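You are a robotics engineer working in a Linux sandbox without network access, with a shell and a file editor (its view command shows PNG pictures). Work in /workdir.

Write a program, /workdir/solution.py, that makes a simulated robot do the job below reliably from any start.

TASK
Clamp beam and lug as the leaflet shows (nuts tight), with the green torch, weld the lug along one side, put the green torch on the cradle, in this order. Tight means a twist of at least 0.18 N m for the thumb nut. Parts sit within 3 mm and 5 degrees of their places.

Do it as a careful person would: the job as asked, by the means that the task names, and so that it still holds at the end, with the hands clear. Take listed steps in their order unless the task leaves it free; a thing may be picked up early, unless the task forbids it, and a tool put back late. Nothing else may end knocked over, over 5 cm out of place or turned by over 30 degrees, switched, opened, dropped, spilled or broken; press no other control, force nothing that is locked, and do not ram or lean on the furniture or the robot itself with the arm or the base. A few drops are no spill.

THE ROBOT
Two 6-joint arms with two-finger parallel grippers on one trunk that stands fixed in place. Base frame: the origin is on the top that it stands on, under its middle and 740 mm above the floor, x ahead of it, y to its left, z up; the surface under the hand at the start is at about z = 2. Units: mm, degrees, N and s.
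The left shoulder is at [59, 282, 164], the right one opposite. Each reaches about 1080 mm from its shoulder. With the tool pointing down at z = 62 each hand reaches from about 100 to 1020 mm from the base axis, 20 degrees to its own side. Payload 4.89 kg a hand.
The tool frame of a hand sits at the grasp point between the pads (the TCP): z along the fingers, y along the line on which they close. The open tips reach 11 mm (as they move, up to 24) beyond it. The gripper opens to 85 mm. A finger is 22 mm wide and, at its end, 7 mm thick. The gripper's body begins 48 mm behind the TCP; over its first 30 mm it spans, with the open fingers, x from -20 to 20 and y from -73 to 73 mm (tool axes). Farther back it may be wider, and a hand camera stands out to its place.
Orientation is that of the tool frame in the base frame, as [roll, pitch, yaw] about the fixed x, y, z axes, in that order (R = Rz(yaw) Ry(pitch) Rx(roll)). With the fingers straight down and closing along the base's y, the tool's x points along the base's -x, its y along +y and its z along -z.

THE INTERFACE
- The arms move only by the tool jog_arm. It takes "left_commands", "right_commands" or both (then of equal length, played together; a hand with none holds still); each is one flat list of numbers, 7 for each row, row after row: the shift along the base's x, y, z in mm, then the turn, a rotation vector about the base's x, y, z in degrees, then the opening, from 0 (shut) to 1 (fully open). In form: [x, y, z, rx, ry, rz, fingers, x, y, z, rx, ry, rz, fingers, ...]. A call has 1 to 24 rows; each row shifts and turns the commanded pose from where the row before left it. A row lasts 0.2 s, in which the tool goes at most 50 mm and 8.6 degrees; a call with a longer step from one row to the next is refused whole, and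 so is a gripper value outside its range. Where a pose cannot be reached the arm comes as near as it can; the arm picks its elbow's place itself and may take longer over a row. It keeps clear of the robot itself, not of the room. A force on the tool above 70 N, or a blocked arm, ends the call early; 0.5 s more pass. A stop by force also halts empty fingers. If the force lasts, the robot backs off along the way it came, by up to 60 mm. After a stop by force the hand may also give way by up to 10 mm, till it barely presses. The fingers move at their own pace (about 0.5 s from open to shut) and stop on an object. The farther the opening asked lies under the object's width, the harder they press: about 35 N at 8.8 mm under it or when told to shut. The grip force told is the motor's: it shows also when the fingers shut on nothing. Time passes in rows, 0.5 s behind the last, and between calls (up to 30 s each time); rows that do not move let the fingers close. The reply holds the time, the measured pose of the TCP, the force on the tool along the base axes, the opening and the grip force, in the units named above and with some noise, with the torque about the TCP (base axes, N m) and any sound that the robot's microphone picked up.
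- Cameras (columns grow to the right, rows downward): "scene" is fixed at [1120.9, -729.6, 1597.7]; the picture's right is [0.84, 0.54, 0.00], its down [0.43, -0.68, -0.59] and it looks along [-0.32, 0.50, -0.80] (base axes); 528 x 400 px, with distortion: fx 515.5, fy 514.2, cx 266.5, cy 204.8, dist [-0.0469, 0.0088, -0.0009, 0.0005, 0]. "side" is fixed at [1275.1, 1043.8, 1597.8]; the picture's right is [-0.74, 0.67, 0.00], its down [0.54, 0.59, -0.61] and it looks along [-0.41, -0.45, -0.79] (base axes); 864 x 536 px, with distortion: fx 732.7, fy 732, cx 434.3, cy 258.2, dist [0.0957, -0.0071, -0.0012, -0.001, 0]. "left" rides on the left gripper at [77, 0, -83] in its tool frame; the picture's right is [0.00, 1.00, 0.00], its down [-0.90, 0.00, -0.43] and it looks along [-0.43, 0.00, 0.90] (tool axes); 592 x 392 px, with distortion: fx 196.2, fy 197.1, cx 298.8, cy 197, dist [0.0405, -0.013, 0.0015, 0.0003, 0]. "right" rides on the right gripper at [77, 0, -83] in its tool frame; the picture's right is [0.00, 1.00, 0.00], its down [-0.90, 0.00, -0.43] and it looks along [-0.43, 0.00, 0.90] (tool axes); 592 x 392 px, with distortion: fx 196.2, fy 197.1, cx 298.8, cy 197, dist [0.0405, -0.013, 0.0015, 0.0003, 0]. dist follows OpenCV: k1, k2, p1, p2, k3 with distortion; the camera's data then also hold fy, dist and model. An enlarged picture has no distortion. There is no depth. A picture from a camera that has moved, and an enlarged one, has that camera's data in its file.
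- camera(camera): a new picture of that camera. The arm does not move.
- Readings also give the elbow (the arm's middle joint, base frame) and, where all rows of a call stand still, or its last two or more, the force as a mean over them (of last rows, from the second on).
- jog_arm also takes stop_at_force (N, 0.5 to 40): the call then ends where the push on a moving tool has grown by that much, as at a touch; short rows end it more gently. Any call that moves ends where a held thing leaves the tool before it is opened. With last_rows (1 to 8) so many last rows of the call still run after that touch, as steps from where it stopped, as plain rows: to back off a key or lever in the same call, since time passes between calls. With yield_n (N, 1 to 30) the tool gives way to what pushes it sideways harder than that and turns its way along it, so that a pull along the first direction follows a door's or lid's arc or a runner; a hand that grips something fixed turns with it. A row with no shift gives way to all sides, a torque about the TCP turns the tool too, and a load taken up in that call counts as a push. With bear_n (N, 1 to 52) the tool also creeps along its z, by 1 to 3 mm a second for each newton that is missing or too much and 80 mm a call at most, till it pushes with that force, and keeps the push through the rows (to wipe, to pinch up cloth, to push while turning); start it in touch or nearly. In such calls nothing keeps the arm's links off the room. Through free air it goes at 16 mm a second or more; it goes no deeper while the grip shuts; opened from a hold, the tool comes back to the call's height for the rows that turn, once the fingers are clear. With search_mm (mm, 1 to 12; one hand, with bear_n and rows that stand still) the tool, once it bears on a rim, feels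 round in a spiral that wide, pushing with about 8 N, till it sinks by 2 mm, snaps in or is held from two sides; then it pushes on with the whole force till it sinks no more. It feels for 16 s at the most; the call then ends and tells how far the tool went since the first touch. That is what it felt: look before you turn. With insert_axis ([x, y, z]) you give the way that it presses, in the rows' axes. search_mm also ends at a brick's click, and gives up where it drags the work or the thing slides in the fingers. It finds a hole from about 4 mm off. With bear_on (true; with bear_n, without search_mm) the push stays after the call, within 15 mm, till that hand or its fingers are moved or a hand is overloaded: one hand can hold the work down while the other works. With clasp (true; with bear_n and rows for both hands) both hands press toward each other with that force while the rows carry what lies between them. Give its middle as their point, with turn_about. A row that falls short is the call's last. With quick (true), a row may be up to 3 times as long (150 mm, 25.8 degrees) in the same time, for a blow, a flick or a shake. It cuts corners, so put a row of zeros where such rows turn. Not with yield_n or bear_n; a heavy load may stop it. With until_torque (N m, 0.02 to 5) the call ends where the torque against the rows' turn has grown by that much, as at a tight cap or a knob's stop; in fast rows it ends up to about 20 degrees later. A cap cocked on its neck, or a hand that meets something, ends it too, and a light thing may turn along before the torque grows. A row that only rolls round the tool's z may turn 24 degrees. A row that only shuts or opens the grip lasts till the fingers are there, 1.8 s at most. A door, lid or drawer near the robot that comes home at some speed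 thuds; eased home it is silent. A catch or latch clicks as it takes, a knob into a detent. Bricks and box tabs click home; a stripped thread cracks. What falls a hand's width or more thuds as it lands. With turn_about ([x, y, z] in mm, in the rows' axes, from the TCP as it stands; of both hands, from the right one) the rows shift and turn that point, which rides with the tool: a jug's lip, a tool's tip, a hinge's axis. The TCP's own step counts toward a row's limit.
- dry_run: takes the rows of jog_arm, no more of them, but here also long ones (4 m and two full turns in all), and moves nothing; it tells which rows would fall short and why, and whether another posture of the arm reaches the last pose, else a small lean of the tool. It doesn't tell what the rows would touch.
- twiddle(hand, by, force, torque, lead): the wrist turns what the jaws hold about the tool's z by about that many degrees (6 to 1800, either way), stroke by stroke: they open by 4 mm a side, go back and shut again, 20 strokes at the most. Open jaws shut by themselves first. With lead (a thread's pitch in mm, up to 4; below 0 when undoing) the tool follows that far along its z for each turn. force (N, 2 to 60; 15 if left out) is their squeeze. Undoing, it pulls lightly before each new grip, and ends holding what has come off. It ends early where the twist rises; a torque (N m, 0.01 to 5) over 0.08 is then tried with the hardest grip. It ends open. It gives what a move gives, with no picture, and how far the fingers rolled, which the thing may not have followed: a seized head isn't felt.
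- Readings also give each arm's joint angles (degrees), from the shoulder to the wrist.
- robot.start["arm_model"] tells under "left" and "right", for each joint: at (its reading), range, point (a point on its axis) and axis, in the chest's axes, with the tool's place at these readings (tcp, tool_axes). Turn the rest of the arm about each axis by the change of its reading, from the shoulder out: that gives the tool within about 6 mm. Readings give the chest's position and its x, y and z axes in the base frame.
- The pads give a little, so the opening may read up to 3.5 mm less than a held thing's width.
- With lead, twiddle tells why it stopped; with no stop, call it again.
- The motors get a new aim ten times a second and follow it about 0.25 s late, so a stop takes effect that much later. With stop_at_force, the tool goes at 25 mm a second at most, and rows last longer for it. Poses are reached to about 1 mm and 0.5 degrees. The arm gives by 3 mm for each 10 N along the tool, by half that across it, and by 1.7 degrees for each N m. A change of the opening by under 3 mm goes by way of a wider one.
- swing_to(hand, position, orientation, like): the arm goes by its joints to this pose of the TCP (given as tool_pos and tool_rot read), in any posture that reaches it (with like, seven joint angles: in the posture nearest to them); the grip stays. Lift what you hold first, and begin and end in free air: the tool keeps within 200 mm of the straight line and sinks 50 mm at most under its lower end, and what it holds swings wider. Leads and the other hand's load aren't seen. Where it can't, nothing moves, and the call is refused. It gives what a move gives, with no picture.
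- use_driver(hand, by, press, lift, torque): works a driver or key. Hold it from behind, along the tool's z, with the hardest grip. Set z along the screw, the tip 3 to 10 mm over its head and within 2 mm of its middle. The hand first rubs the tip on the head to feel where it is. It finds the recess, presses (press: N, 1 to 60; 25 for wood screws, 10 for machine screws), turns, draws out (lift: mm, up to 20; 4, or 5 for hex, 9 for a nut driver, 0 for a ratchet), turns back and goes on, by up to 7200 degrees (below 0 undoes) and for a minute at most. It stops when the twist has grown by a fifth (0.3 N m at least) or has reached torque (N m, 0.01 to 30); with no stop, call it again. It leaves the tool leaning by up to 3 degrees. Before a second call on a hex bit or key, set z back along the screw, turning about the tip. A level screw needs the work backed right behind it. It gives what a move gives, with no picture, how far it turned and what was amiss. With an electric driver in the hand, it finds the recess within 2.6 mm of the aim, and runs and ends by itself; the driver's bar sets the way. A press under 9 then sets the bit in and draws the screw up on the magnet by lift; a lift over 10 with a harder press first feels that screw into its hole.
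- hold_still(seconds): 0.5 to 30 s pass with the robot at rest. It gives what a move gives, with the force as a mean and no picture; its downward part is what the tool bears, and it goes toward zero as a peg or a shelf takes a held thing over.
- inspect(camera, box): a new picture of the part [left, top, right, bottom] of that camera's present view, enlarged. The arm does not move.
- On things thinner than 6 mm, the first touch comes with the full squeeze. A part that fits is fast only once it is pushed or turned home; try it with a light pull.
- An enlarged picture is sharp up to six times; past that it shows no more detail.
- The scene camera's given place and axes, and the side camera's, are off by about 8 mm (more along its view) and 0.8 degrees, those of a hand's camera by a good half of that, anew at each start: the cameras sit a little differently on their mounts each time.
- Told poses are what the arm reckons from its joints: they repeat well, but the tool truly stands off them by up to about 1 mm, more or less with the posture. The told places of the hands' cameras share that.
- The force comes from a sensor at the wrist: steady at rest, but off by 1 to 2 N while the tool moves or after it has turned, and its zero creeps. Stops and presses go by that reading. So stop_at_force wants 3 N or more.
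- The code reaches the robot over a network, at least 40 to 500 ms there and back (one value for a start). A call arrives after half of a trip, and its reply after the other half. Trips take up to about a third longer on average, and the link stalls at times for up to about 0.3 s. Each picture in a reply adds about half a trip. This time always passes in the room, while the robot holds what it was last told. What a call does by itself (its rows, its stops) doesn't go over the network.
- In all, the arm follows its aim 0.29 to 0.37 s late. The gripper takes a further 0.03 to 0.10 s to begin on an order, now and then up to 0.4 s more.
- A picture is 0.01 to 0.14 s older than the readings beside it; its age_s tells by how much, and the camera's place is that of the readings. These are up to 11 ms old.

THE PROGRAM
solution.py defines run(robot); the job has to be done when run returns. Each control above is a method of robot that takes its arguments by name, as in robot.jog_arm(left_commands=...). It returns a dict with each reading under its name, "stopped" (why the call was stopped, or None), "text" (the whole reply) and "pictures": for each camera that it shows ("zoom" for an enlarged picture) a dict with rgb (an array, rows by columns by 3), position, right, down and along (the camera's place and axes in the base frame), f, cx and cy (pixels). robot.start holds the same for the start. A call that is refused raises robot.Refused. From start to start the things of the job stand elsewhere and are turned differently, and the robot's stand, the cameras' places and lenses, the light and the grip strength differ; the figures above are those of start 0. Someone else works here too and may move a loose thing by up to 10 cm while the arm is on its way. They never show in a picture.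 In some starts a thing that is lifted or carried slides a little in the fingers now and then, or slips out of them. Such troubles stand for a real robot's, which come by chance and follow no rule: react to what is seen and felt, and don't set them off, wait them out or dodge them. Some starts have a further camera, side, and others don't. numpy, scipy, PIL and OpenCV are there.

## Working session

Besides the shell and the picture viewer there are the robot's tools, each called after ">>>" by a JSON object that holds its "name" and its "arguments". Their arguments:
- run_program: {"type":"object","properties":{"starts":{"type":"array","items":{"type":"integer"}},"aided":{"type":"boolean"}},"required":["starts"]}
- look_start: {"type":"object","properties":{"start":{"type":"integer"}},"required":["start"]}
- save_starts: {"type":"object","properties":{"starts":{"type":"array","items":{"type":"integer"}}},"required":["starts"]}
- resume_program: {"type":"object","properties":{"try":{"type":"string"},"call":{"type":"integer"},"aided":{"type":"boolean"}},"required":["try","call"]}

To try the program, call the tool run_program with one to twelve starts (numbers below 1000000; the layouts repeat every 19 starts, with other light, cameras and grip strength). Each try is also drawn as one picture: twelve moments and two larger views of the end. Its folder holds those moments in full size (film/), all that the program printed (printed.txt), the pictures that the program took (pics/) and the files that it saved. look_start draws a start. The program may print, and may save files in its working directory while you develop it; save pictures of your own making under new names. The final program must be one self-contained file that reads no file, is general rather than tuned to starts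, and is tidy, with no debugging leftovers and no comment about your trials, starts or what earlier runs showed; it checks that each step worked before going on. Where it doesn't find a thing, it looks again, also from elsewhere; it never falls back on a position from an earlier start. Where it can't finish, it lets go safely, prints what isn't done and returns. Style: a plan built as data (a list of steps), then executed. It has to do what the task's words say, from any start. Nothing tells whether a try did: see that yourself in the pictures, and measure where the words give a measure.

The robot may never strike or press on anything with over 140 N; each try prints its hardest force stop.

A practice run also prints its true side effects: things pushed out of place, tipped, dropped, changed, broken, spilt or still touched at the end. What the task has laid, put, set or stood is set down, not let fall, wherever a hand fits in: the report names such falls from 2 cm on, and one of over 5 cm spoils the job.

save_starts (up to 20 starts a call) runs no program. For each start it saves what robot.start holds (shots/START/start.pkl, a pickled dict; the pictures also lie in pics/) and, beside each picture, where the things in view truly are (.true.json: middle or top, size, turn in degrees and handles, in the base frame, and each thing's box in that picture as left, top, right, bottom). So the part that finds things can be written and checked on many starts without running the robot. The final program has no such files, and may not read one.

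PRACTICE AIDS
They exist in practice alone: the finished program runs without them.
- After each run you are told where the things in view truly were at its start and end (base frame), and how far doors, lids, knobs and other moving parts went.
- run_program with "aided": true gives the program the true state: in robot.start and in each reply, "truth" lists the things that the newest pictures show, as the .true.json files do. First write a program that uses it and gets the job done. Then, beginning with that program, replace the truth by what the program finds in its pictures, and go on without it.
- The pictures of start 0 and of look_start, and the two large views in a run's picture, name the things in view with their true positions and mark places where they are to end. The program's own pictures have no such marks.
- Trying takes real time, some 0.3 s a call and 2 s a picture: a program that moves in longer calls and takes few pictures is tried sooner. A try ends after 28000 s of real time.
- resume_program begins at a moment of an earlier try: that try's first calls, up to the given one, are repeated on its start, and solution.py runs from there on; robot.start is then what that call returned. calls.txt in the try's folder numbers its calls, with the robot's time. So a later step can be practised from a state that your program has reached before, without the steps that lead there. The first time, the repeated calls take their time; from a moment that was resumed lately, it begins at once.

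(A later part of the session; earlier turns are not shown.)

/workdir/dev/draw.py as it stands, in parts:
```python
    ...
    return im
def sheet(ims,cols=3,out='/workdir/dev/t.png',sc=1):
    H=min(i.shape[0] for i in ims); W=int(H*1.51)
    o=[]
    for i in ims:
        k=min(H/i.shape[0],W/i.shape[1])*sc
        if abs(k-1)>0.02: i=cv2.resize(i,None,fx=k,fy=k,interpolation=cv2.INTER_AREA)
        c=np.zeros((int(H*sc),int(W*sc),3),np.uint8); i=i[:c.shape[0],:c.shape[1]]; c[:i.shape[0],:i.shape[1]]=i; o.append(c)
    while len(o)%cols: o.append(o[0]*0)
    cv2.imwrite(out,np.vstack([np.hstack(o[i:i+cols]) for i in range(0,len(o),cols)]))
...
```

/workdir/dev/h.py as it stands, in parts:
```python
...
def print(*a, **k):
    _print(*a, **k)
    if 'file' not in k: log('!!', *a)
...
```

```bash
cd /workdir; cat src/j_weld.py; cat runs/027_start126/pics/612_zoom.json; for f in runs/027_start126/pics/{59,60,61}*_zoom.json; do echo $f $(python -c "import json;d=json.load(open('$f'));print(d.get('camera'),d.get('position'))"); done
```

```text
# ---------------------------------------------------------------- welding, and tidying up

STANDOFF, STAND_BACK, WELD_SPEED, NOZZLE_SAG = 12.5, 40, 5.5, 1.2
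SEAM_END, OVERLAP, BEAD_RIPPLE, NOZZLE_DRIFT = LUG_HALF_LENGTH + 1, 13, 1.2, 2.5
TRIGGER_GRASP = grasps_at((-37, -0.7, 0), Y, 31.5, 9, (30,))[1]
TRIGGER_FREE, TRIGGER_PRESSED = 54, 29
SIGN_TOLERANCE = 25


def seam_frame(rig):
    """The middle of the corner on the lug's far side: x towards the lug, y along the corner, z up."""
    lug = rig.one("lug").pose
    outward = unit(lug[:3, 1] * [1, 1, 0] * np.sign(lug[0, 1]))
    return pose(np.append(lug[:2, 3], BEAM_TOP) + LUG_HALF_THICKNESS * outward,
                np.column_stack([-outward, np.cross(outward, Z), Z]))


def torch_at_seam(rig, along, standoff):
    """The torch's pose with its nozzle aimed at 45 degrees into the corner."""
    return seam_frame(rig) @ pose(along * Y + NOZZLE_SAG * Z - NOZZLE_END - standoff * NOZZLE_WAY)


def bare_places(rig):
    """The places along the corner that show no bead. A bead is rippled, where the bare corner is smooth."""
    arm, seam = rig.arms["left"], seam_frame(rig)
    lookout = shifted(torch_at_seam(rig, 60, 25), 60 * Z) @ pose(rotation=spin(6 * Y))
    rig.travel(arm, arm.joints_for(lookout @ inverse(arm.grip))[0])
    measure_grip(rig, arm)
    view = rig.look(arm.side, seam[:3, 3], 40)
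    places = np.arange(-30, 31, 5)
    patch = grid((-1.5, -2.5), (1.5, 2.5), 0.25) @ [X + Z, Y] + 2.2 * (Z - X)
    ripples = {}
    for place in places:
        points = apply(seam, patch + place * Y)
        if view.shows(points.reshape(-1, 3), rig.things).all():
            tone = cv2.remap(view.tone, np.float32(view.project(points)[0]), None, cv2.INTER_LINEAR).mean(2)
            ripples[place] = np.std(tone - ndimage.gaussian_filter1d(tone, 4, axis=1)) - view.grain
    if len(ripples) < len(places) - 3:
        raise Trouble("the corner to be welded cannot be seen")
    return places[np.interp(places, list(ripples), list(ripples.values())) < BEAD_RIPPLE]


def take_torch(rig):
    """Takes the torch by the back of its handle; one that has fallen over goes back to its cradle first."""
    arm, torch, grasp = rig.arms["left"], rig.one("torch"), KINDS["torch"].grasps[0]
    check_bench(rig)
    for _ in range(2):
        stance = best_stance(rig, arm, torch, Place(torch.pose, KINDS["torch"].seat.lead_in), grasp)
        if stance.place:
            return take(rig, arm, torch, grasp, stance)
        fit_part(rig, "torch")
        rig.fitted.remove(torch)
    raise Trouble("the left hand cannot take the torch")


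def lay_bead(rig, begin, end):
    """The left hand guides the torch; the right one goes along with it and pinches the trigger.

    The pinch is light, so as not to twist the torch. Gives how far the nozzle has drifted from its aim all the same.
    """
    holder, helper = rig.arms["left"], rig.arms["right"]
    torch, start = holder.held, torch_at_seam(rig, begin, STANDOFF)
    rig.travel(holder, holder.joints_for(torch_at_seam(rig, begin, STAND_BACK) @ inverse(holder.grip))[0])
    line_up(rig, holder, start)
    rig.set_fingers(helper, TRIGGER_FREE)
    rig.travel(helper, helper.joints_for(shifted(torch.pose @ TRIGGER_GRASP.pose, 50 * Z))[0])
    line_up(rig, holder, start)

    count = int(np.ceil((end - begin) / (WELD_SPEED * ROW_SECONDS)))
    rows = np.zeros((4 + count, 6))
    rows[0, :3] = apply(start, NOZZLE_END) - apply(torch.pose, NOZZLE_END)
    rows[4:, :3] = seam_frame(rig)[:3, 1] * (end - begin) / count
    try:
        if rig.feel_to(helper, torch.pose @ TRIGGER_GRASP.pose, 6, 15) > 2.5:
            raise Trouble("the fingers met something on their way to the trigger")
        helper.asked_opening = TRIGGER_PRESSED
        for part in np.array_split(rows, int(np.ceil(len(rows) / ROWS_IN_CALL))):
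            stopped = rig.jog({holder: part, helper: part})["stopped"]
            if stopped or abs(helper.opening - TRIGGER_GRASP.width) > 1.8:
                raise Trouble(f"the weld was cut short ({stopped})")
    finally:
        rig.set_fingers(helper, TRIGGER_FREE)
        helper.way_out = [shifted(helper.pose, 50 * Z)]
    withdraw(rig, helper)
    aimed = apply(torch.pose, NOZZLE_END)
    measure_grip(rig, holder)
    drift = np.linalg.norm(apply(torch.pose, NOZZLE_END) - aimed)
    rig.park(helper)
    rig.move(holder, torch_at_seam(rig, end, STAND_BACK) @ inverse(holder.grip), 0.2)
    return drift


def weld(rig):
    """Welds what is bare of the corner, till the bead is seen to run from end to end."""
    take_torch(rig)
    for _ in range(3):
        bare = bare_places(rig)
        if not len(bare):
            return
        begin, end = max(bare[0] - OVERLAP, -SEAM_END), min(bare[-1] + OVERLAP, SEAM_END)
        if lay_bead(rig, begin, end) > NOZZLE_DRIFT:
            lay_bead(rig, begin, end)
    raise DeadEnd("the bead does not run from end to end")


def hang_up_torch(rig):
    arm = rig.arms["left"]
    if arm.held:
        put(rig, arm, replace(arm.held_from, place=free_seats(rig, "torch")[0]))
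    else:
        check_bench(rig)
        if max(gap(rig.one("torch").pose, rig.homes["torch"])) > 4:
            fit_part(rig, "torch")


def pushing_way(sign, home, height, lean):
    """Tool poses that set the open finger tips on a sign's face, slide it nearly home, and leave it."""
    face = sign.solid.points[sign.solid.points[:, 2] > height - 4, 0].max()
    touch = station((face, 0, height), 0, lean * Y) @ pose([-11, 0, -tip_reach(FULL_OPENING)])
    return [sign.pose @ pose([12, 0, 100]) @ touch, sign.pose @ pose(12 * X) @ touch, sign.pose @ touch,
            home @ pose(10 * X) @ touch, home @ pose(25 * X) @ touch, home @ pose([25, 0, 100]) @ touch]


def push_back(rig, sign):
    ways = [(arm, pushing_way(sign, rig.homes[sign.name], height, lean))
            for arm in rig.arms.values() for height, lean in ((22, 30), (40, 32), (60, 36), (65, 30))]
    costs = [way_cost(rig, arm, sign, frames, FULL_OPENING) for arm, frames in ways]
    if min(costs) == np.inf:
        raise Trouble(f"no hand can reach the {sign.name}")
    push(rig, *ways[np.argmin(costs)], FULL_OPENING)


def restore_signs(rig):
    """The left shoulder shoves the card when the arm reaches far to the left."""
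    for _ in range(3):
        check_signs(rig)
        shoved = [thing for thing in rig.things
                  if thing.name in SIGNS and gap(thing.pose, rig.homes[thing.name])[0] > SIGN_TOLERANCE]
        if not shoved:
            return
        push_back(rig, shoved[0])
    raise Trouble(f"the {shoved[0].name} does not go back to its place")
{"position": [580.5, 494.7, 253.7], "right": [-0.4137, 0.9104, 0.0066], "down": [0.9105, 0.4137, -0.0037], "along": [-0.006, 0.0045, -1.0], "f": 193.2, "cx": 300.3, "cy": 199.4, "age_s": 0.032}runs/027_start126/pics/595_zoom.json None [963.7, -604.0, 831.2]
runs/027_start126/pics/596_zoom.json None [518.7, 118.1, 292.2]
runs/027_start126/pics/597_zoom.json None [657.1, 117.5, 313.4]
runs/027_start126/pics/598_zoom.json None [1196.8, 740.5, 677.3]
runs/027_start126/pics/603_zoom.json None [963.7, -604.0, 831.2]
runs/027_start126/pics/604_zoom.json None [229.5, -277.0, 515.8]
runs/027_start126/pics/605_zoom.json None [653.4, 90.2, 388.1]
runs/027_start126/pics/606_zoom.json None [1196.8, 740.5, 677.3]
runs/027_start126/pics/607_zoom.json None [653.4, 90.2, 388.1]
runs/027_start126/pics/610_zoom.json None [963.7, -604.0, 831.2]
runs/027_start126/pics/611_zoom.json None [229.6, -277.0, 515.8]
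runs/027_start126/pics/612_zoom.json None [580.5, 494.7, 253.7]
runs/027_start126/pics/615_zoom.json None [963.7, -604.0, 831.2]
runs/027_start126/pics/616_zoom.json None [229.6, -277.0, 515.8]
runs/027_start126/pics/617_zoom.json None [581.8, 494.4, 230.9]
```

```bash
cd /workdir; grep -n "BEAM_TOP *=\|BEAM_TOP,.*=" src/*.py | head; cat > /tmp/s6.py <<'E'
import glob,json,sys,cv2,numpy as np,os
ims=[]
for run in sorted(glob.glob(f'/workdir/runs/{sys.argv[1]}*')):
    c=[]
    fs=sorted(glob.glob(run+'/pics/*_zoom.json'),key=lambda f:int(os.path.basename(f).split('_')[0]))
    for f in fs[-120:]:
        d=json.load(open(f)); p=np.array(d['position']); a=np.array(d['along'])
        if d['f']>500 and 520<p[0]<760 and p[2]<420: c.append((os.path.basename(f),p.tolist(),d['f'],d['cx'],d['cy']))
    print(os.path.basename(run),c[-4:])
E
python /tmp/s6.py 027
```

```text
src/h_grasps.py:60:BEAM_TOP = PLATE_TOP + POST_TOP
027_start126 [('450_zoom.json', [626.1, 338.1, 181.3], 1037.1, 308.8, 223.4), ('460_zoom.json', [625.7, 338.5, 165.8], 698.7, 305.6, 65.0), ('564_zoom.json', [653.4, 90.7, 388.0], 1196.5, 18.3, 1070.1), ('607_zoom.json', [653.4, 90.2, 388.1], 1196.5, 19.4, 1067.0)]
027_start127 []
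027_start128 [('355_zoom.json', [544.9, 435.7, 181.2], 1045.0, 296.8, 250.6), ('365_zoom.json', [545.0, 435.8, 165.1], 709.1, 292.3, 86.8), ('474_zoom.json', [654.2, 190.4, 389.0], 1198.6, 6.0, 1105.4), ('512_zoom.json', [654.5, 189.8, 387.4], 1198.6, 14.8, 1098.5)]
027_start129 [('405_zoom.json', [618.7, 430.2, 181.4], 1065.0, 307.5, 196.4), ('416_zoom.json', [618.3, 431.2, 165.0], 726.2, 313.0, 37.1), ('570_zoom.json', [652.6, 189.1, 388.9], 1197.6, 12.7, 1038.1), ('613_zoom.json', [653.8, 190.8, 388.0], 1197.6, 16.8, 1033.5)]
027_start130 [('485_zoom.json', [562.0, 368.1, 181.2], 1051.4, 284.2, 206.5), ('494_zoom.json', [562.3, 369.1, 166.0], 712.8, 285.5, 48.3), ('609_zoom.json', [653.4, 191.2, 388.6], 1197.6, -13.4, 1054.2), ('646_zoom.json', [654.0, 191.3, 388.2], 1197.6, -9.8, 1045.6)]
027_start131 [('669_zoom.json', [588.3, 140.4, 181.7], 1018.1, 298.3, 231.2), ('678_zoom.json', [587.5, 141.3, 166.7], 675.6, 297.2, 73.3), ('785_zoom.json', [655.3, 140.3, 388.9], 1197.6, 3.0, 1078.8), ('834_zoom.json', [655.0, 140.4, 388.9], 1196.5, 12.7, 1078.1)]
027_start132 [('358_zoom.json', [526.9, 473.1, 181.5], 1011.4, 299.0, 236.4), ('499_zoom.json', [652.4, 187.9, 388.8], 1190.4, 8.5, 1106.3), ('549_zoom.json', [661.7, 188.6, 394.4], 1194.5, 28.5, 1013.7)]
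027_start133 [('450_zoom.json', [555.4, 393.7, 181.2], 967.6, 282.7, 200.3), ('460_zoom.json', [555.1, 393.4, 166.0], 631.3, 283.4, 41.9), ('575_zoom.json', [653.7, 191.5, 389.2], 1165.4, -8.5, 1060.5), ('612_zoom.json', [654.2, 192.1, 388.8], 1161.5, -12.0, 1062.4)]
027_start134 [('386_zoom.json', [613.4, 335.8, 181.5], 1049.8, 286.5, 230.7), ('397_zoom.json', [612.4, 335.9, 165.3], 712.4, 285.1, 65.9), ('502_zoom.json', [654.4, 189.7, 389.3], 1197.6, -1.6, 1080.1), ('540_zoom.json', [654.8, 189.1, 388.6], 1196.5, -6.2, 1075.0)]
027_start135 [('452_zoom.json', [634.1, 336.3, 180.9], 1004.1, 320.8, 209.0), ('461_zoom.json', [633.8, 336.1, 165.6], 668.4, 322.3, 49.5), ('570_zoom.json', [653.1, 90.5, 389.1], 1188.3, 16.6, 1077.3), ('643_zoom.json', [656.3, 89.8, 389.5], 1195.6, 22.3, 1039.4)]
027_start136 [('543_zoom.json', [654.5, 190.7, 388.6], 1148.0, -9.9, 1111.1), ('586_zoom.json', [653.3, 190.8, 387.5], 1143.3, -11.4, 1107.9)]
027_start137 [('356_zoom.json', [572.2, 287.5, 181.8], 1042.6, 295.3, 179.9), ('367_zoom.json', [572.2, 288.0, 166.1], 702.7, 295.9, 19.2), ('471_zoom.json', [651.9, 89.4, 389.4], 1196.5, 16.8, 1037.9), ('515_zoom.json', [652.1, 88.9, 387.2], 1195.6, 22.9, 1018.5)]
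```

```bash
cd /workdir; cat > /tmp/s6.py <<'E'
import glob,json,sys,cv2,numpy as np,os
ims=[]
for run in sorted(glob.glob(f'/workdir/runs/{sys.argv[1]}*')):
    c=[]
    fs=sorted(glob.glob(run+'/pics/*_zoom.json'),key=lambda f:int(os.path.basename(f).split('_')[0]))
    for f in fs[-160:]:
        d=json.load(open(f)); p=np.array(d['position'])
        if d['f']>1000 and 620<p[0]<700 and 360<p[2]<420 and d['cy']>800: c.append(f)
    if len(c)<2: continue
    im=cv2.imread(c[-1][:-5]+'.png'); h,w=im.shape[:2]
    im=im[h//2-110:h//2+110,w//2-230:w//2+230]
    im=np.uint8(np.clip(im*(170/np.percentile(im,85)),0,255)); cv2.putText(im,os.path.basename(run),(4,14),0,0.5,(255,0,255),1); ims.append(im)
while len(ims)%3: ims.append(ims[0]*0)
cv2.imwrite('/workdir/dev/t.png',np.vstack([np.hstack(ims[i:i+3]) for i in range(0,len(ims),3)]))
E
python /tmp/s6.py 027
```

```text
(no output)
```

View /workdir/dev/t.png

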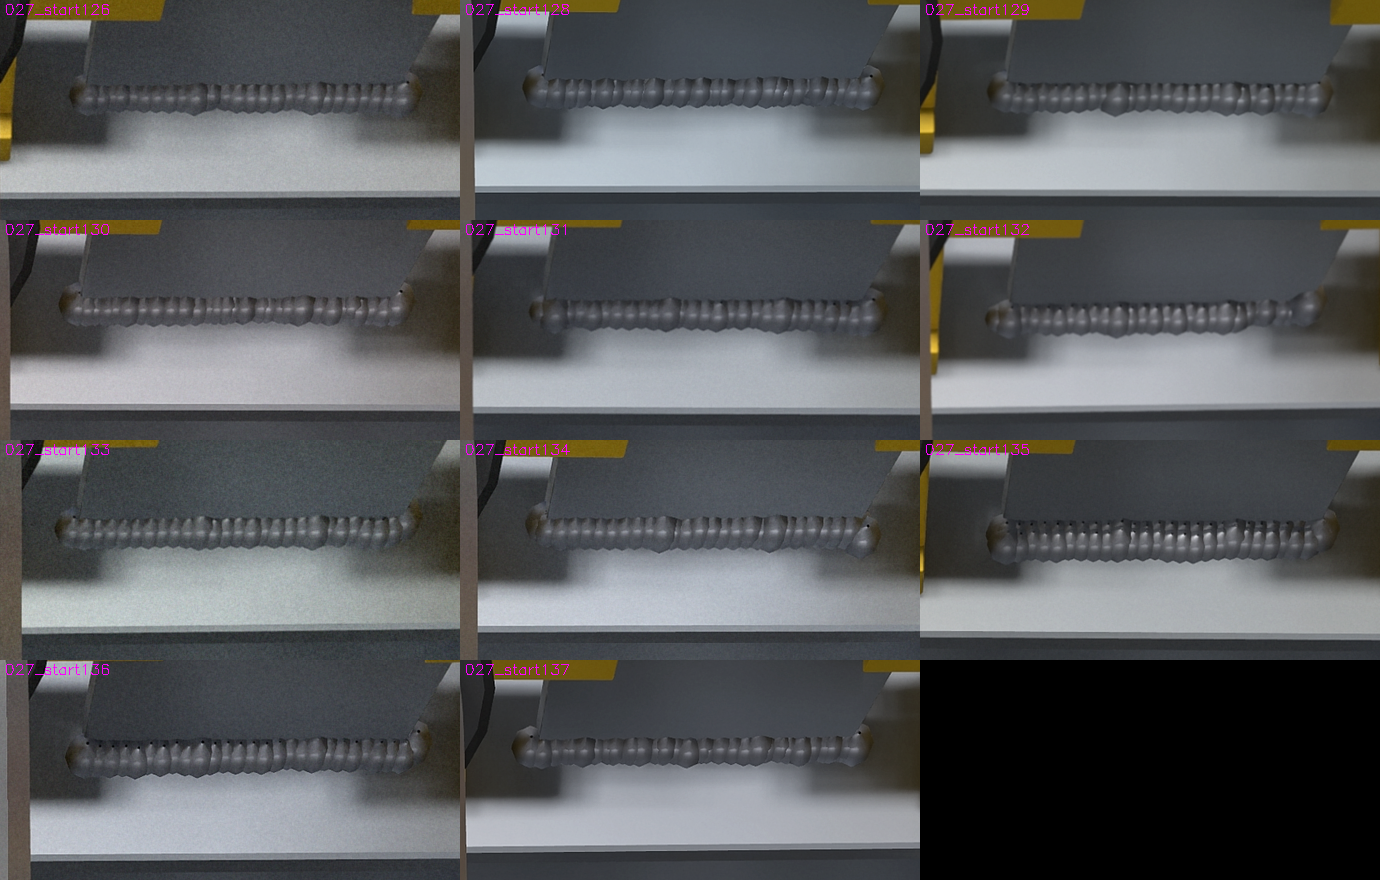

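```bash
cd /workdir; python - <<'E'
import cv2,numpy as np
ims=[]
for f in ['027_start132/pics/549','027_start135/pics/643','027_start136/pics/586']:
    im=cv2.imread(f'runs/{f}_zoom.png'); h,w=im.shape[:2]
    im=im[h//2-60:h//2+40,w//2-200:w//2+210]
    im=np.uint8(np.clip(im*(190/np.percentile(im,90)),0,255))
    ims.append(cv2.resize(im,None,fx=3,fy=3,interpolation=cv2.INTER_CUBIC))
cv2.imwrite('dev/t.png',np.vstack(ims))
E
for s in 132 135 136; do echo == $s; cat runs/027_start$s/printed.txt; done; sed -n '440,500p' runs/027_start132/calls.txt | tr '\n' ';'
```

```text
== 132
screw the second nut tight: the nut slipped out of the fingers
== 135
== 136
set the lug into the forks: the lug slipped out of the fingers
440 876.5 s jog_arm;441 877.6 s hold_still;442 882.4 s jog_arm;443 883.6 s jog_arm;444 886.7 s jog_arm;445 887.8 s hold_still;446 888.0 s inspect;447 888.4 s inspect;448 888.7 s inspect;449 894.4 s jog_arm;450 895.5 s hold_still;451 895.7 s inspect;452 896.0 s inspect;453 896.2 s inspect;454 896.6 s inspect;455 898.5 s inspect;456 900.9 s jog_arm;457 902.9 s jog_arm;458 904.1 s hold_still;459 904.3 s inspect;460 904.6 s inspect;461 904.9 s inspect;462 905.3 s inspect;463 908.8 s jog_arm;464 914.1 s jog_arm;465 915.5 s jog_arm;466 916.6 s hold_still;467 916.9 s inspect;468 917.1 s inspect;469 917.4 s inspect;470 917.7 s inspect;471 924.7 s jog_arm;472 925.9 s hold_still;473 926.1 s inspect;474 926.4 s inspect;475 926.7 s inspect;476 927.0 s inspect;477 929.5 s jog_arm;478 930.7 s hold_still;479 930.9 s inspect;480 931.2 s inspect;481 931.5 s inspect;482 931.8 s inspect;483 937.4 s hold_still;484 942.0 s jog_arm;485 947.2 s jog_arm;486 952.2 s jog_arm;487 957.2 s jog_arm;488 958.4 s jog_arm;489 960.6 s jog_arm;490 961.8 s hold_still;491 962.0 s inspect;492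 962.2 s inspect;493 962.6 s inspect;494 962.9 s inspect;495 968.5 s jog_arm;496 970.4 s jog_arm;497 972.5 s jog_arm;498 973.7 s hold_still;499 973.9 s inspect;500 974.1 s inspect;
```

View /workdir/dev/t.png

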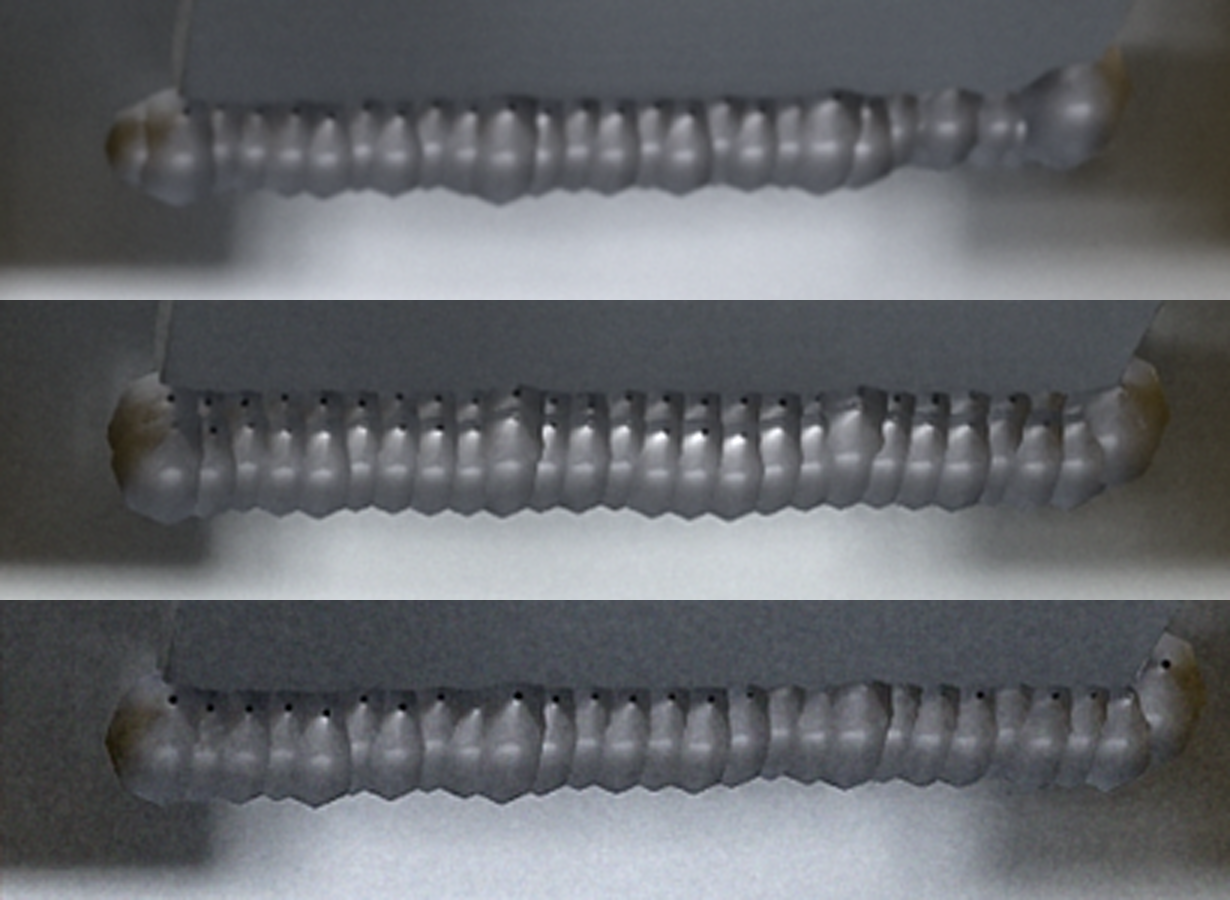

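```bash
cd /workdir; diff -r src /tmp/src_v027 && echo same; cat src/h_grasps.py
```

```text
same


# ---------------------------------------------------------------- choosing arm, grasp and place

APPROACH = pose(-70 * Z)
ALL_ROUND = range(-180, 180, 15)
STOP_COST, FAILURE_COST, MOST_LEAN, STOP_ROOM = 4, 3, 93, 10
BENCH_RIM = 690


@dataclass
class Grasp:
    """The tool's pose in the thing's frame. Only a precise grasp is good for fitting the thing into its seat."""
    pose: np.ndarray
    width: float
    cost: float
    precise: bool


@dataclass
class Place:
    """Where a thing lies or may be put. lead_in is how far it goes down into what holds it there."""
    pose: np.ndarray
    lead_in: float = 0
    is_seat: bool = False


@dataclass
class Kind:
    """How a part is handled.

    Its seat, and the stops where it is put down for a change of grip, are given in the plate's frame.
    turns are those that leave it the same.
    """
    grasps: list
    seat: Place
    stops: list
    turns: tuple = (np.eye(4),)


def grasps_at(point, closing, width, depth, leans, cost=0.0, precise=False, pointing=-Z):
    """Grasps with the tips so deep past a point, leaning about the closing line, with the camera on either side."""
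    grasps = []
    for lean, side in itertools.product(leans, (closing, -closing)):
        along = spin(lean * closing) @ pointing
        axes = np.column_stack([np.cross(side, along), side, along])
        grasps.append(Grasp(pose(point + (depth - tip_reach(width)) * along, axes), width, cost, precise))
    return grasps


def either_way(*leans):
    return sorted({sign * lean for lean in leans for sign in (1, -1)})


def stops_at(spots, solid, downs, yaws=range(0, 360, 45)):
    return [Place(pose(spot) @ turn_by(yaw) @ rest)
            for rest in [resting(solid, down) for down in downs] for spot in spots for yaw in yaws]


BEAM_TOP = PLATE_TOP + POST_TOP
ON_PLATE = [(x, 0, PLATE_TOP) for x in (-100, 0, 100)]
BESIDE_PLATE = [(x, y, 0) for x in (-170, -85, 0, 85, 170) for y in (-170, 170)]
OUTER_HOLES = [(x, y, PLATE_TOP) for x in (-150, 0, 150) for y in (-75, 75)]
KINDS = {
    "shoe": Kind(
        grasps_at((-18, 0, 66), Y, 30, 16, either_way(0, 15, 30), 0, True)
        + grasps_at((-13, 0, 62), Y, 30, 14, (35, 45, 55), 0.1, True)
        + grasps_at((-18, 0, 62), Y, 30, 14, (-45, -60), 0.1, True)
        + grasps_at((-18.4, 0, 68), X, 34.8, 16, either_way(0, 20), 0.3, True)
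        + grasps_at((-18.4, 0, 66), X, 34.8, 8, either_way(35, 45, 55), 0.5, True)
        + grasps_at((-13, 0, 56), Y, 30, 12, (70, 90, 105), 0.2)
        + grasps_at((-16, 0, 74), Y, 30, 10, ALL_ROUND, 0.6)
        + grasps_at((-18.4, 0, 55), X, 34.8, 7, ALL_ROUND, 0.6)
        + grasps_at((-18.4, 0, 74), X, 34.8, 1, ALL_ROUND, 1.2)
        + grasps_at((12, 0, 16), Y, 68, 10, ALL_ROUND, 0.5)
        + grasps_at((14, 0, 5), Z, 10, 8, either_way(0, 18), 0.6, pointing=-X)
        + [grasp for side in (1, -1) for grasp in
           grasps_at((19, 29 * side, 15), Z, 30, 4, side * np.arange(20, 130, 15), 1, pointing=-X)
           + grasps_at((-24, 27 * side, 5), Z, 10, 6, side * np.arange(60, 170, 15), 1, pointing=-X)],
        Place(pose([-100, 0, PLATE_TOP]), PIN_LENGTH),
        stops_at(ON_PLATE + BESIDE_PLATE, SHOE, (-X, (9, 0, 4), (-1.3, 9.6, 2.3), (-1.3, -9.6, 2.3)))),
    "beam": Kind(
        grasps_at((0, 0, 77), Y, 46, 25, (0, 15, 30), 0, True)
        + grasps_at((0, 0, 77), Y, 46, 16, (40, 50), 0.5, True)
        + grasps_at((25, 0, 77), Y, 46, 20, either_way(0, 20, 40), 2)
        + grasps_at((0, 0, 40), Z, 80, 5, (0, 15, 30), 0.5, pointing=-Y)
        + grasps_at((0, 0, 40), Z, 80, -5, (40, 50), 0.5, pointing=-Y)
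        + grasps_at((0, 13, 77.5), Z, 5, 8, (0,), 3, pointing=-Y)
        + grasps_at((0, 13, 77.5), Z, 5, 4, (30,), 3, pointing=-Y),
        Place(pose((PLATE_TOP + SHOE_FLOOR) * Z), 80),
        stops_at(BESIDE_PLATE + ON_PLATE[1:2], BEAM, (-Z, Y, X), range(0, 180, 30)),
        tuple(pose(40 * Z, spin(180 * axis)) @ pose(-40 * Z) for axis in (0 * X, X, Y, Z))),
    "strap": Kind(
        grasps_at((0, 0, 3), Y, 41, 9, (0,), 0, True)
        + grasps_at((0, 0, 3), Y, 41, 7, either_way(10), 0.1, True)
        + grasps_at((0, 0, 3), Y, 41, 5, either_way(25), 0.8, True)
        + grasps_at((72, 0, 38), Y, 22, 14, either_way(0, 20, 40), 0.5)
        + grasps_at((74, 0, 41), Y, 22, 4, ALL_ROUND, 0.9)
        + grasps_at((0, 0, -1), Y, 41, 5, ALL_ROUND, 1.2)
        + grasps_at((38, 0, 4), Y, 31, 6, ALL_ROUND, 0.9)
        + [grasp for side in (1, -1) for grasp in
           grasps_at((79.5, -7 * side, 41), X, 37, 7, side * np.arange(30, 160, 15), 1)
           + grasps_at((67, -4 * side, 21), X, 12, 7, (90 * side,), 1)
           + grasps_at((38, 6 * side, 4), Z, 8, 10, side * np.arange(-130, -40, 20), 0.5, pointing=X)],
        Place(pose([STUD_X - 100, 0, BEAM_TOP]), STUD_TOP - POST_TOP),
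        stops_at(BESIDE_PLATE, STRAP, ((1.7, 0, -10), (0.8, 10, 0.6), (0.8, -10, 0.6), (-4.6, 0, 8.9)))),
    "nut": Kind(
        grasps_at((0, 0, 10.5), Y, 29, 6, (0,), 0, True)[:1]
        + grasps_at((0, 0, 20), Y, 29, 14, (15, 25, 35), 0.5)
        + grasps_at((0, 0, 18.5), Y, 29, 11.3, (45,), 0.5)
        + grasps_at((0, 0, 13), Y, 29, 5, (25, 35), 2.5)
        + grasps_at((0, 0, 14), Y, 29, 6.5, (45,), 2)
        + grasps_at((0, 0, 10.5), Y, 29, 5, (70, 90, 110, 180), 0.5)
        + grasps_at((0, 0, 2.5), Y, 29, 7, (135,), 0.5)
        + grasps_at((0, 0, -3), Y, 29, 14, (155,), 0.5),
        Place(pose([STUD_X - 100, 0, PLATE_TOP + STUD_TOP])),
        stops_at(BESIDE_PLATE, NUT, (-Z, Z), (0,)) + stops_at(OUTER_HOLES, NUT, (X,)),
        tuple(turn_by(yaw) for yaw in range(0, 360, 10))),
    "lug": Kind(
        grasps_at((0, 0, 68), Y, 6, 16, either_way(0, 15, 30, 42), 0, True)
        + grasps_at((0, 0, 26), X, 64, -8.6, (45,), 1)
        + grasps_at((0, 0, 34), X, 64, -4.4, (60,), 1)
        + grasps_at((0, 0, 38), X, 64, 1.7, (90,), 1)
        + grasps_at((0, 0, 42), X, 64, -4.4, (120,), 1)
        + grasps_at((20, 0, 50), Y, 6, 6, ALL_ROUND, 1)
        + grasps_at((18, 0, 14), Y, 6, 6, ALL_ROUND, 1),
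        Place(pose(BEAM_TOP * Z), FORK_TOP),
        stops_at(BESIDE_PLATE, LUG, (Y,)),
        (np.eye(4), turn_by(180))),
    "torch": Kind(
        grasps_at((-88, 0, 0), Y, 30.2, 14, (-26,), 0, True)[1:]
        + grasps_at((-75, 0, 0), Y, 30.2, 10, either_way(0, 20, 40), 0.5, True)
        + grasps_at((-75, 0, 0), Z, 32.2, 6, ALL_ROUND, 1, True, Y),
        Place(TORCH_IN_CRADLE, 20),
        []),
}


@dataclass
class Stance:
    """A hand at a thing, where the thing is or where it is to go."""
    cost: float
    place: Place = None
    opening: float = 0
    lift: np.ndarray = None


@dataclass
class Transfer:
    arm: Arm
    thing: Thing
    grasp: Grasp
    take: Stance
    leave: Stance
    cost: float


def crowding(room, least, ample):
    """A cost that grows from nothing where there is ample room to no end where there is too little."""
    return np.inf if room < least else 3 * (max(ample - room, 0) / (ample - least)) ** 2


def lean_cost(tools):
    lean = np.degrees(np.arccos(np.clip(-tools[..., 2, 2], -1, 1)))
    return np.where(lean > MOST_LEAN, np.inf, (lean / 45) ** 2 + np.maximum(lean - 60, 0) / 6)


def failure_cost(rig, arm, tool):
    """A pose is shunned where something went wrong before, most of all with the same arm, turned the same way."""
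    gaps = [(*gap(tool, failed), arm is other) for other, failed in rig.failures]
    return sum(FAILURE_COST * (1 if same and angle < 20 else 0.6) for distance, angle, same in gaps if distance < 18)


def hiding_cost(rig, tool):
    """A small thing in the fingers is made out best with a fixed camera opposite the hand's own."""
    eyes = np.array([view.told[:3, 3] for camera, view in rig.finders.items() if camera not in rig.arms])
    return 0.4 * (1 + np.min(unit((eyes - tool[:3, 3]) * [1, 1, 0]) @ tool[:3, 0]))


def shoulder_push(rig, arm, joints):
    """How far the shoulder would shove a sign in these postures."""
    return -room_around(arm.posture(joints)[1][:, :Arm.SHOULDER_BALLS], rig.things, 0).min()


def way_cost(rig, arm, thing, frames, opening, held=None):
    """What it costs to take the hand, open so far or with the thing in it, through these poses."""
    joints = arm.joints_for(frames)
    if not arm.allows(joints).all() or np.ptp(joints[:, 5]) > 90:
        return np.inf
    links, hand, load = rig.room(arm, joints, opening, held, rig.all_but(thing), REST_JOINTS)
    return (crowding(links.min(), 2, 22) + crowding(hand.min(), 1, 7) + crowding(load[1:].min(), -3, 2)
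            + 0.3 * (joints[0, 5] / 170) ** 2 + shoulder_push(rig, arm, joints) / 30)


def fits_round(solid, grasp, opening):
    """Whether the hand, open so far, gets into a grasp without touching the thing itself."""
    balls = hand_balls(opening)
    return all(np.all(solid.distance(apply(grasp.pose, balls[:, :3] - back * Z)) > balls[:, 3] + 1.5)
               for back in (0, 10, 22, 36))


def best_stance(rig, arm, thing, place, grasp):
    held = thing.at(inverse(grasp.pose))
    openings = [opening for opening in np.minimum(grasp.width + np.array([18, 10]), FULL_OPENING)
                if fits_round(thing.solid, grasp, opening)]
    best = Stance(np.inf)
    for turn in KINDS[thing.name].turns:
        tool = place.pose @ turn @ grasp.pose
        if lean_cost(tool) >= best.cost or not openings:
            continue
        way_in = [tool, blend(tool, tool @ APPROACH, 0.3), tool @ APPROACH]
        going_in = [way_cost(rig, arm, thing, way_in, opening) + 0.3 * k for k, opening in enumerate(openings)]
        if min(going_in) >= best.cost:
            continue
        lifts = [(place.lead_in + 40) * Z]
        if place.pose is thing.pose:
            lifts.append(10 * Z - 50 * unit(tool[:3, 2] * [1, 1, 0.2]))
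        going_out = [way_cost(rig, arm, thing, [shifted(tool, share * lift) for share in (0, 0.3, 0.6, 1)],
                              grasp.width, held) + 3 * k for k, lift in enumerate(lifts)]
        cost = lean_cost(tool) + max(min(going_in), min(going_out)) + failure_cost(rig, arm, tool)
        if thing.name == "nut" and place.is_seat:
            cost += hiding_cost(rig, tool)
        if cost < best.cost:
            best = Stance(cost, replace(place, pose=place.pose @ turn), openings[np.argmin(going_in)],
                          lifts[np.argmin(going_out)])
    return best


def least_costs(arm, kind, places):
    """What a stance costs at the least, for each place and grasp."""
    frames = np.array([place.pose for place in places])[:, None] @ np.array(kind.turns)
    costs = []
    for grasp in kind.grasps:
        tools, balls = frames @ grasp.pose, hand_balls(grasp.width)
        above_bench = (tools[..., 2, :3] @ balls[:, :3].T - balls[:, 3]).min(2) + tools[..., 2, 3] > 1
        in_reach = arm.allows(arm.joints_for(tools)).reshape(above_bench.shape)
        costs.append(np.where(above_bench & in_reach, lean_cost(tools), np.inf).min(1))
    return np.transpose(costs)


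def free_seats(rig, name):
    seat = KINDS[name].seat
    if name == "torch":
        return [Place(rig.homes[name], seat.lead_in, True)]
    frames = [rig.one("plate").pose @ turn_by(yaw) @ seat.pose for yaw in (0, 180)]
    return [Place(frame, seat.lead_in, True) for frame in frames
            if not any(thing.name == name and gap(thing.pose, frame)[0] < 30 for thing in rig.fitted)]


def free_stops(rig, thing):
    plate = rig.one("plate")
    points = np.pad(thing.solid.points[::4], ((0, 0), (0, 1)), constant_values=1)
    stops = []
    for stop in KINDS[thing.name].stops:
        balls = points @ (plate.pose @ stop.pose).T - [0, 0, 0, 1]
        if room_around(balls, rig.all_but(thing, plate), floor=-np.inf).min() > STOP_ROOM \
                and room_around(balls + [0, 0, 2 * STOP_ROOM, 0], [plate]).min() > STOP_ROOM:
            stops.append(Place(plate.pose @ stop.pose))
    if thing.name == "lug":
        stops.append(Place(rig.one("holder").pose @ LUG_IN_HOLDER, 18))
    return stops


def first_transfer(rig, thing, known):
    """The first leg of the cheapest route to a seat, by way of up to three stops.

    Stances are worked out in full only as they come up on the route that looks best.
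    Those at the stops and seats are kept in known.
    """
    kind = KINDS[thing.name]
    seats = free_seats(rig, thing.name)
    at_seat = any(np.linalg.norm(thing.at(seat.pose).middle - thing.middle) < 60 for seat in seats)
    places = [Place(thing.pose, kind.seat.lead_in if at_seat else 15), *seats, *free_stops(rig, thing)]
    is_seat = np.array([place.is_seat for place in places])
    holds = list(itertools.product(rig.arms.values(), kind.grasps))
    costs = np.hstack([least_costs(arm, kind, places) for arm in rig.arms.values()])
    costs += [grasp.cost / 2 + 0.3 for _, grasp in holds]
    costs[np.ix_(is_seat, [not grasp.precise for _, grasp in holds])] = np.inf
    stances = dict(known)
    while True:
        for (at, hold), stance in stances.items():
            costs[at, hold] = stance.cost + holds[hold][1].cost / 2
        onward = np.where(is_seat, 0, np.inf)
        for _ in range(4):
            arrivals = costs[1:] + onward[1:, None]
            legs = costs + arrivals.min(0)
            onward = np.where(is_seat, 0, STOP_COST + legs.min(1))
        if onward[0] == np.inf:
            return None
        route, at = [], 0
        while not is_seat[at]:
            hold = legs[at].argmin()
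            route += [(at, hold), (1 + arrivals[:, hold].argmin(), hold)]
            at = route[-1][0]
        rough = [key for key in route if key not in stances]
        if not rough:
            arm, grasp = holds[route[0][1]]
            return Transfer(arm, thing, grasp, stances[route[0]], stances[route[1]], onward[0] - STOP_COST)
        at, hold = rough[0]
        arm, grasp = holds[hold]
        stances[at, hold] = best_stance(rig, arm, thing, places[at], grasp)
        if at:
            known[at, hold] = stances[at, hold]


def choose_transfer(rig, things):
    options = [first_transfer(rig, thing, {}) for thing in things]
    return min(filter(None, options), key=lambda option: option.cost, default=None)


def shoving_poses(thing, way):
    """The poses in which nearly shut fingers touch a thing low down, to slide it this way."""
    heights = apply(thing.pose, thing.solid.corners)[:, 2]
    tip_height = heights.min() + np.clip(0.4 * np.ptp(heights), 3, 7)
    balls, backs = hand_balls(SHOVING_OPENING), np.arange(thing.solid.radius + 40, 0, -1)
    for lean, side, roll in itertools.product((5, 20, 35, 48, 60), range(0, 360, 15), range(0, 360, 90)):
        tips = station(thing.middle, side + roll, lean * spin(side * Z) @ Y)
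        tool = tips @ pose((4 - tip_reach(SHOVING_OPENING)) * Z)
        tool = shifted(tool, (tip_height - np.min(apply(tool, balls[:, :3])[:, 2] - balls[:, 3])) * Z)
        placed = np.column_stack([apply(tool, balls[:, :3]), balls[:, 3]])
        nearing = placed[placed[:, 3] < 6] - backs[:, None, None] * np.append(way, 0)
        touching = room_around(nearing, [thing], 1, -np.inf).min(1) < 0
        if touching.any():
            yield shifted(tool, -backs[touching][0] * way)


def shoving_way(touch, way, length):
    frames = [shifted(touch, along * way) for along in (-7, 0, length, length - 4)]
    return [frames[0] @ APPROACH, *frames, frames[-1] @ APPROACH]


def shove_cost(rig, arm, thing, frames):
    if way_cost(rig, arm, thing, frames[1:4:2], SHOVING_OPENING) == np.inf:
        return np.inf
    return (way_cost(rig, arm, None, in_steps(frames[:2], 24), SHOVING_OPENING)
            + way_cost(rig, arm, thing, in_steps(frames[2:]), SHOVING_OPENING)
            + lean_cost(frames[0]) + failure_cost(rig, arm, frames[2]))


def can_slide(rig, thing, shift):
    """Whether a thing would meet nothing on its way, and still have something to lie on at the end."""
    outline = np.pad(apply(thing.pose, thing.solid.points) + 3 * Z, ((0, 0), (0, 1)))
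    room = room_around(outline + np.linspace(0, 1, 7)[:, None, None] * np.append(shift, 0), rig.all_but(thing)).min(1)
    on_bench = thing.middle[0] + shift[0] <= max(thing.middle[0], BENCH_RIM)
    return on_bench and room.min() > min(room[0], 1) - 1 and room[-1] < max(room[0], 3) + 2


def choose_shove(rig, thing):
    """The arm and the way for a shove that leaves a hemmed-in part where it is easiest to take."""
    options, known, lying = [], {}, thing.pose
    for way in circle(0 * Z, 1, Z, 12):
        touches = list(itertools.product(rig.arms.values(), shoving_poses(thing, way)))
        for length in itertools.takewhile(lambda length: can_slide(rig, thing, length * way), (14, 22, 50)):
            costs = [shove_cost(rig, arm, thing, shoving_way(touch, way, length)) for arm, touch in touches]
            touches = [touches[k] for k in np.argsort(costs)[:20] if costs[k] < np.inf]
            for arm, touch in touches[:1]:
                thing.pose = shifted(lying, length * way)
                transfer = first_transfer(rig, thing, known)
                onward = transfer.cost if transfer else 40 + np.linalg.norm(thing.middle - rig.one("plate").middle) / 8
                thing.pose = lying
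                options.append((min(costs) + onward, arm, shoving_way(touch, way, length)))
    if not options:
        raise DeadEnd(f"no hand can get at the {thing.name} as it lies")
    return min(options, key=lambda option: option[0])[1:]
```

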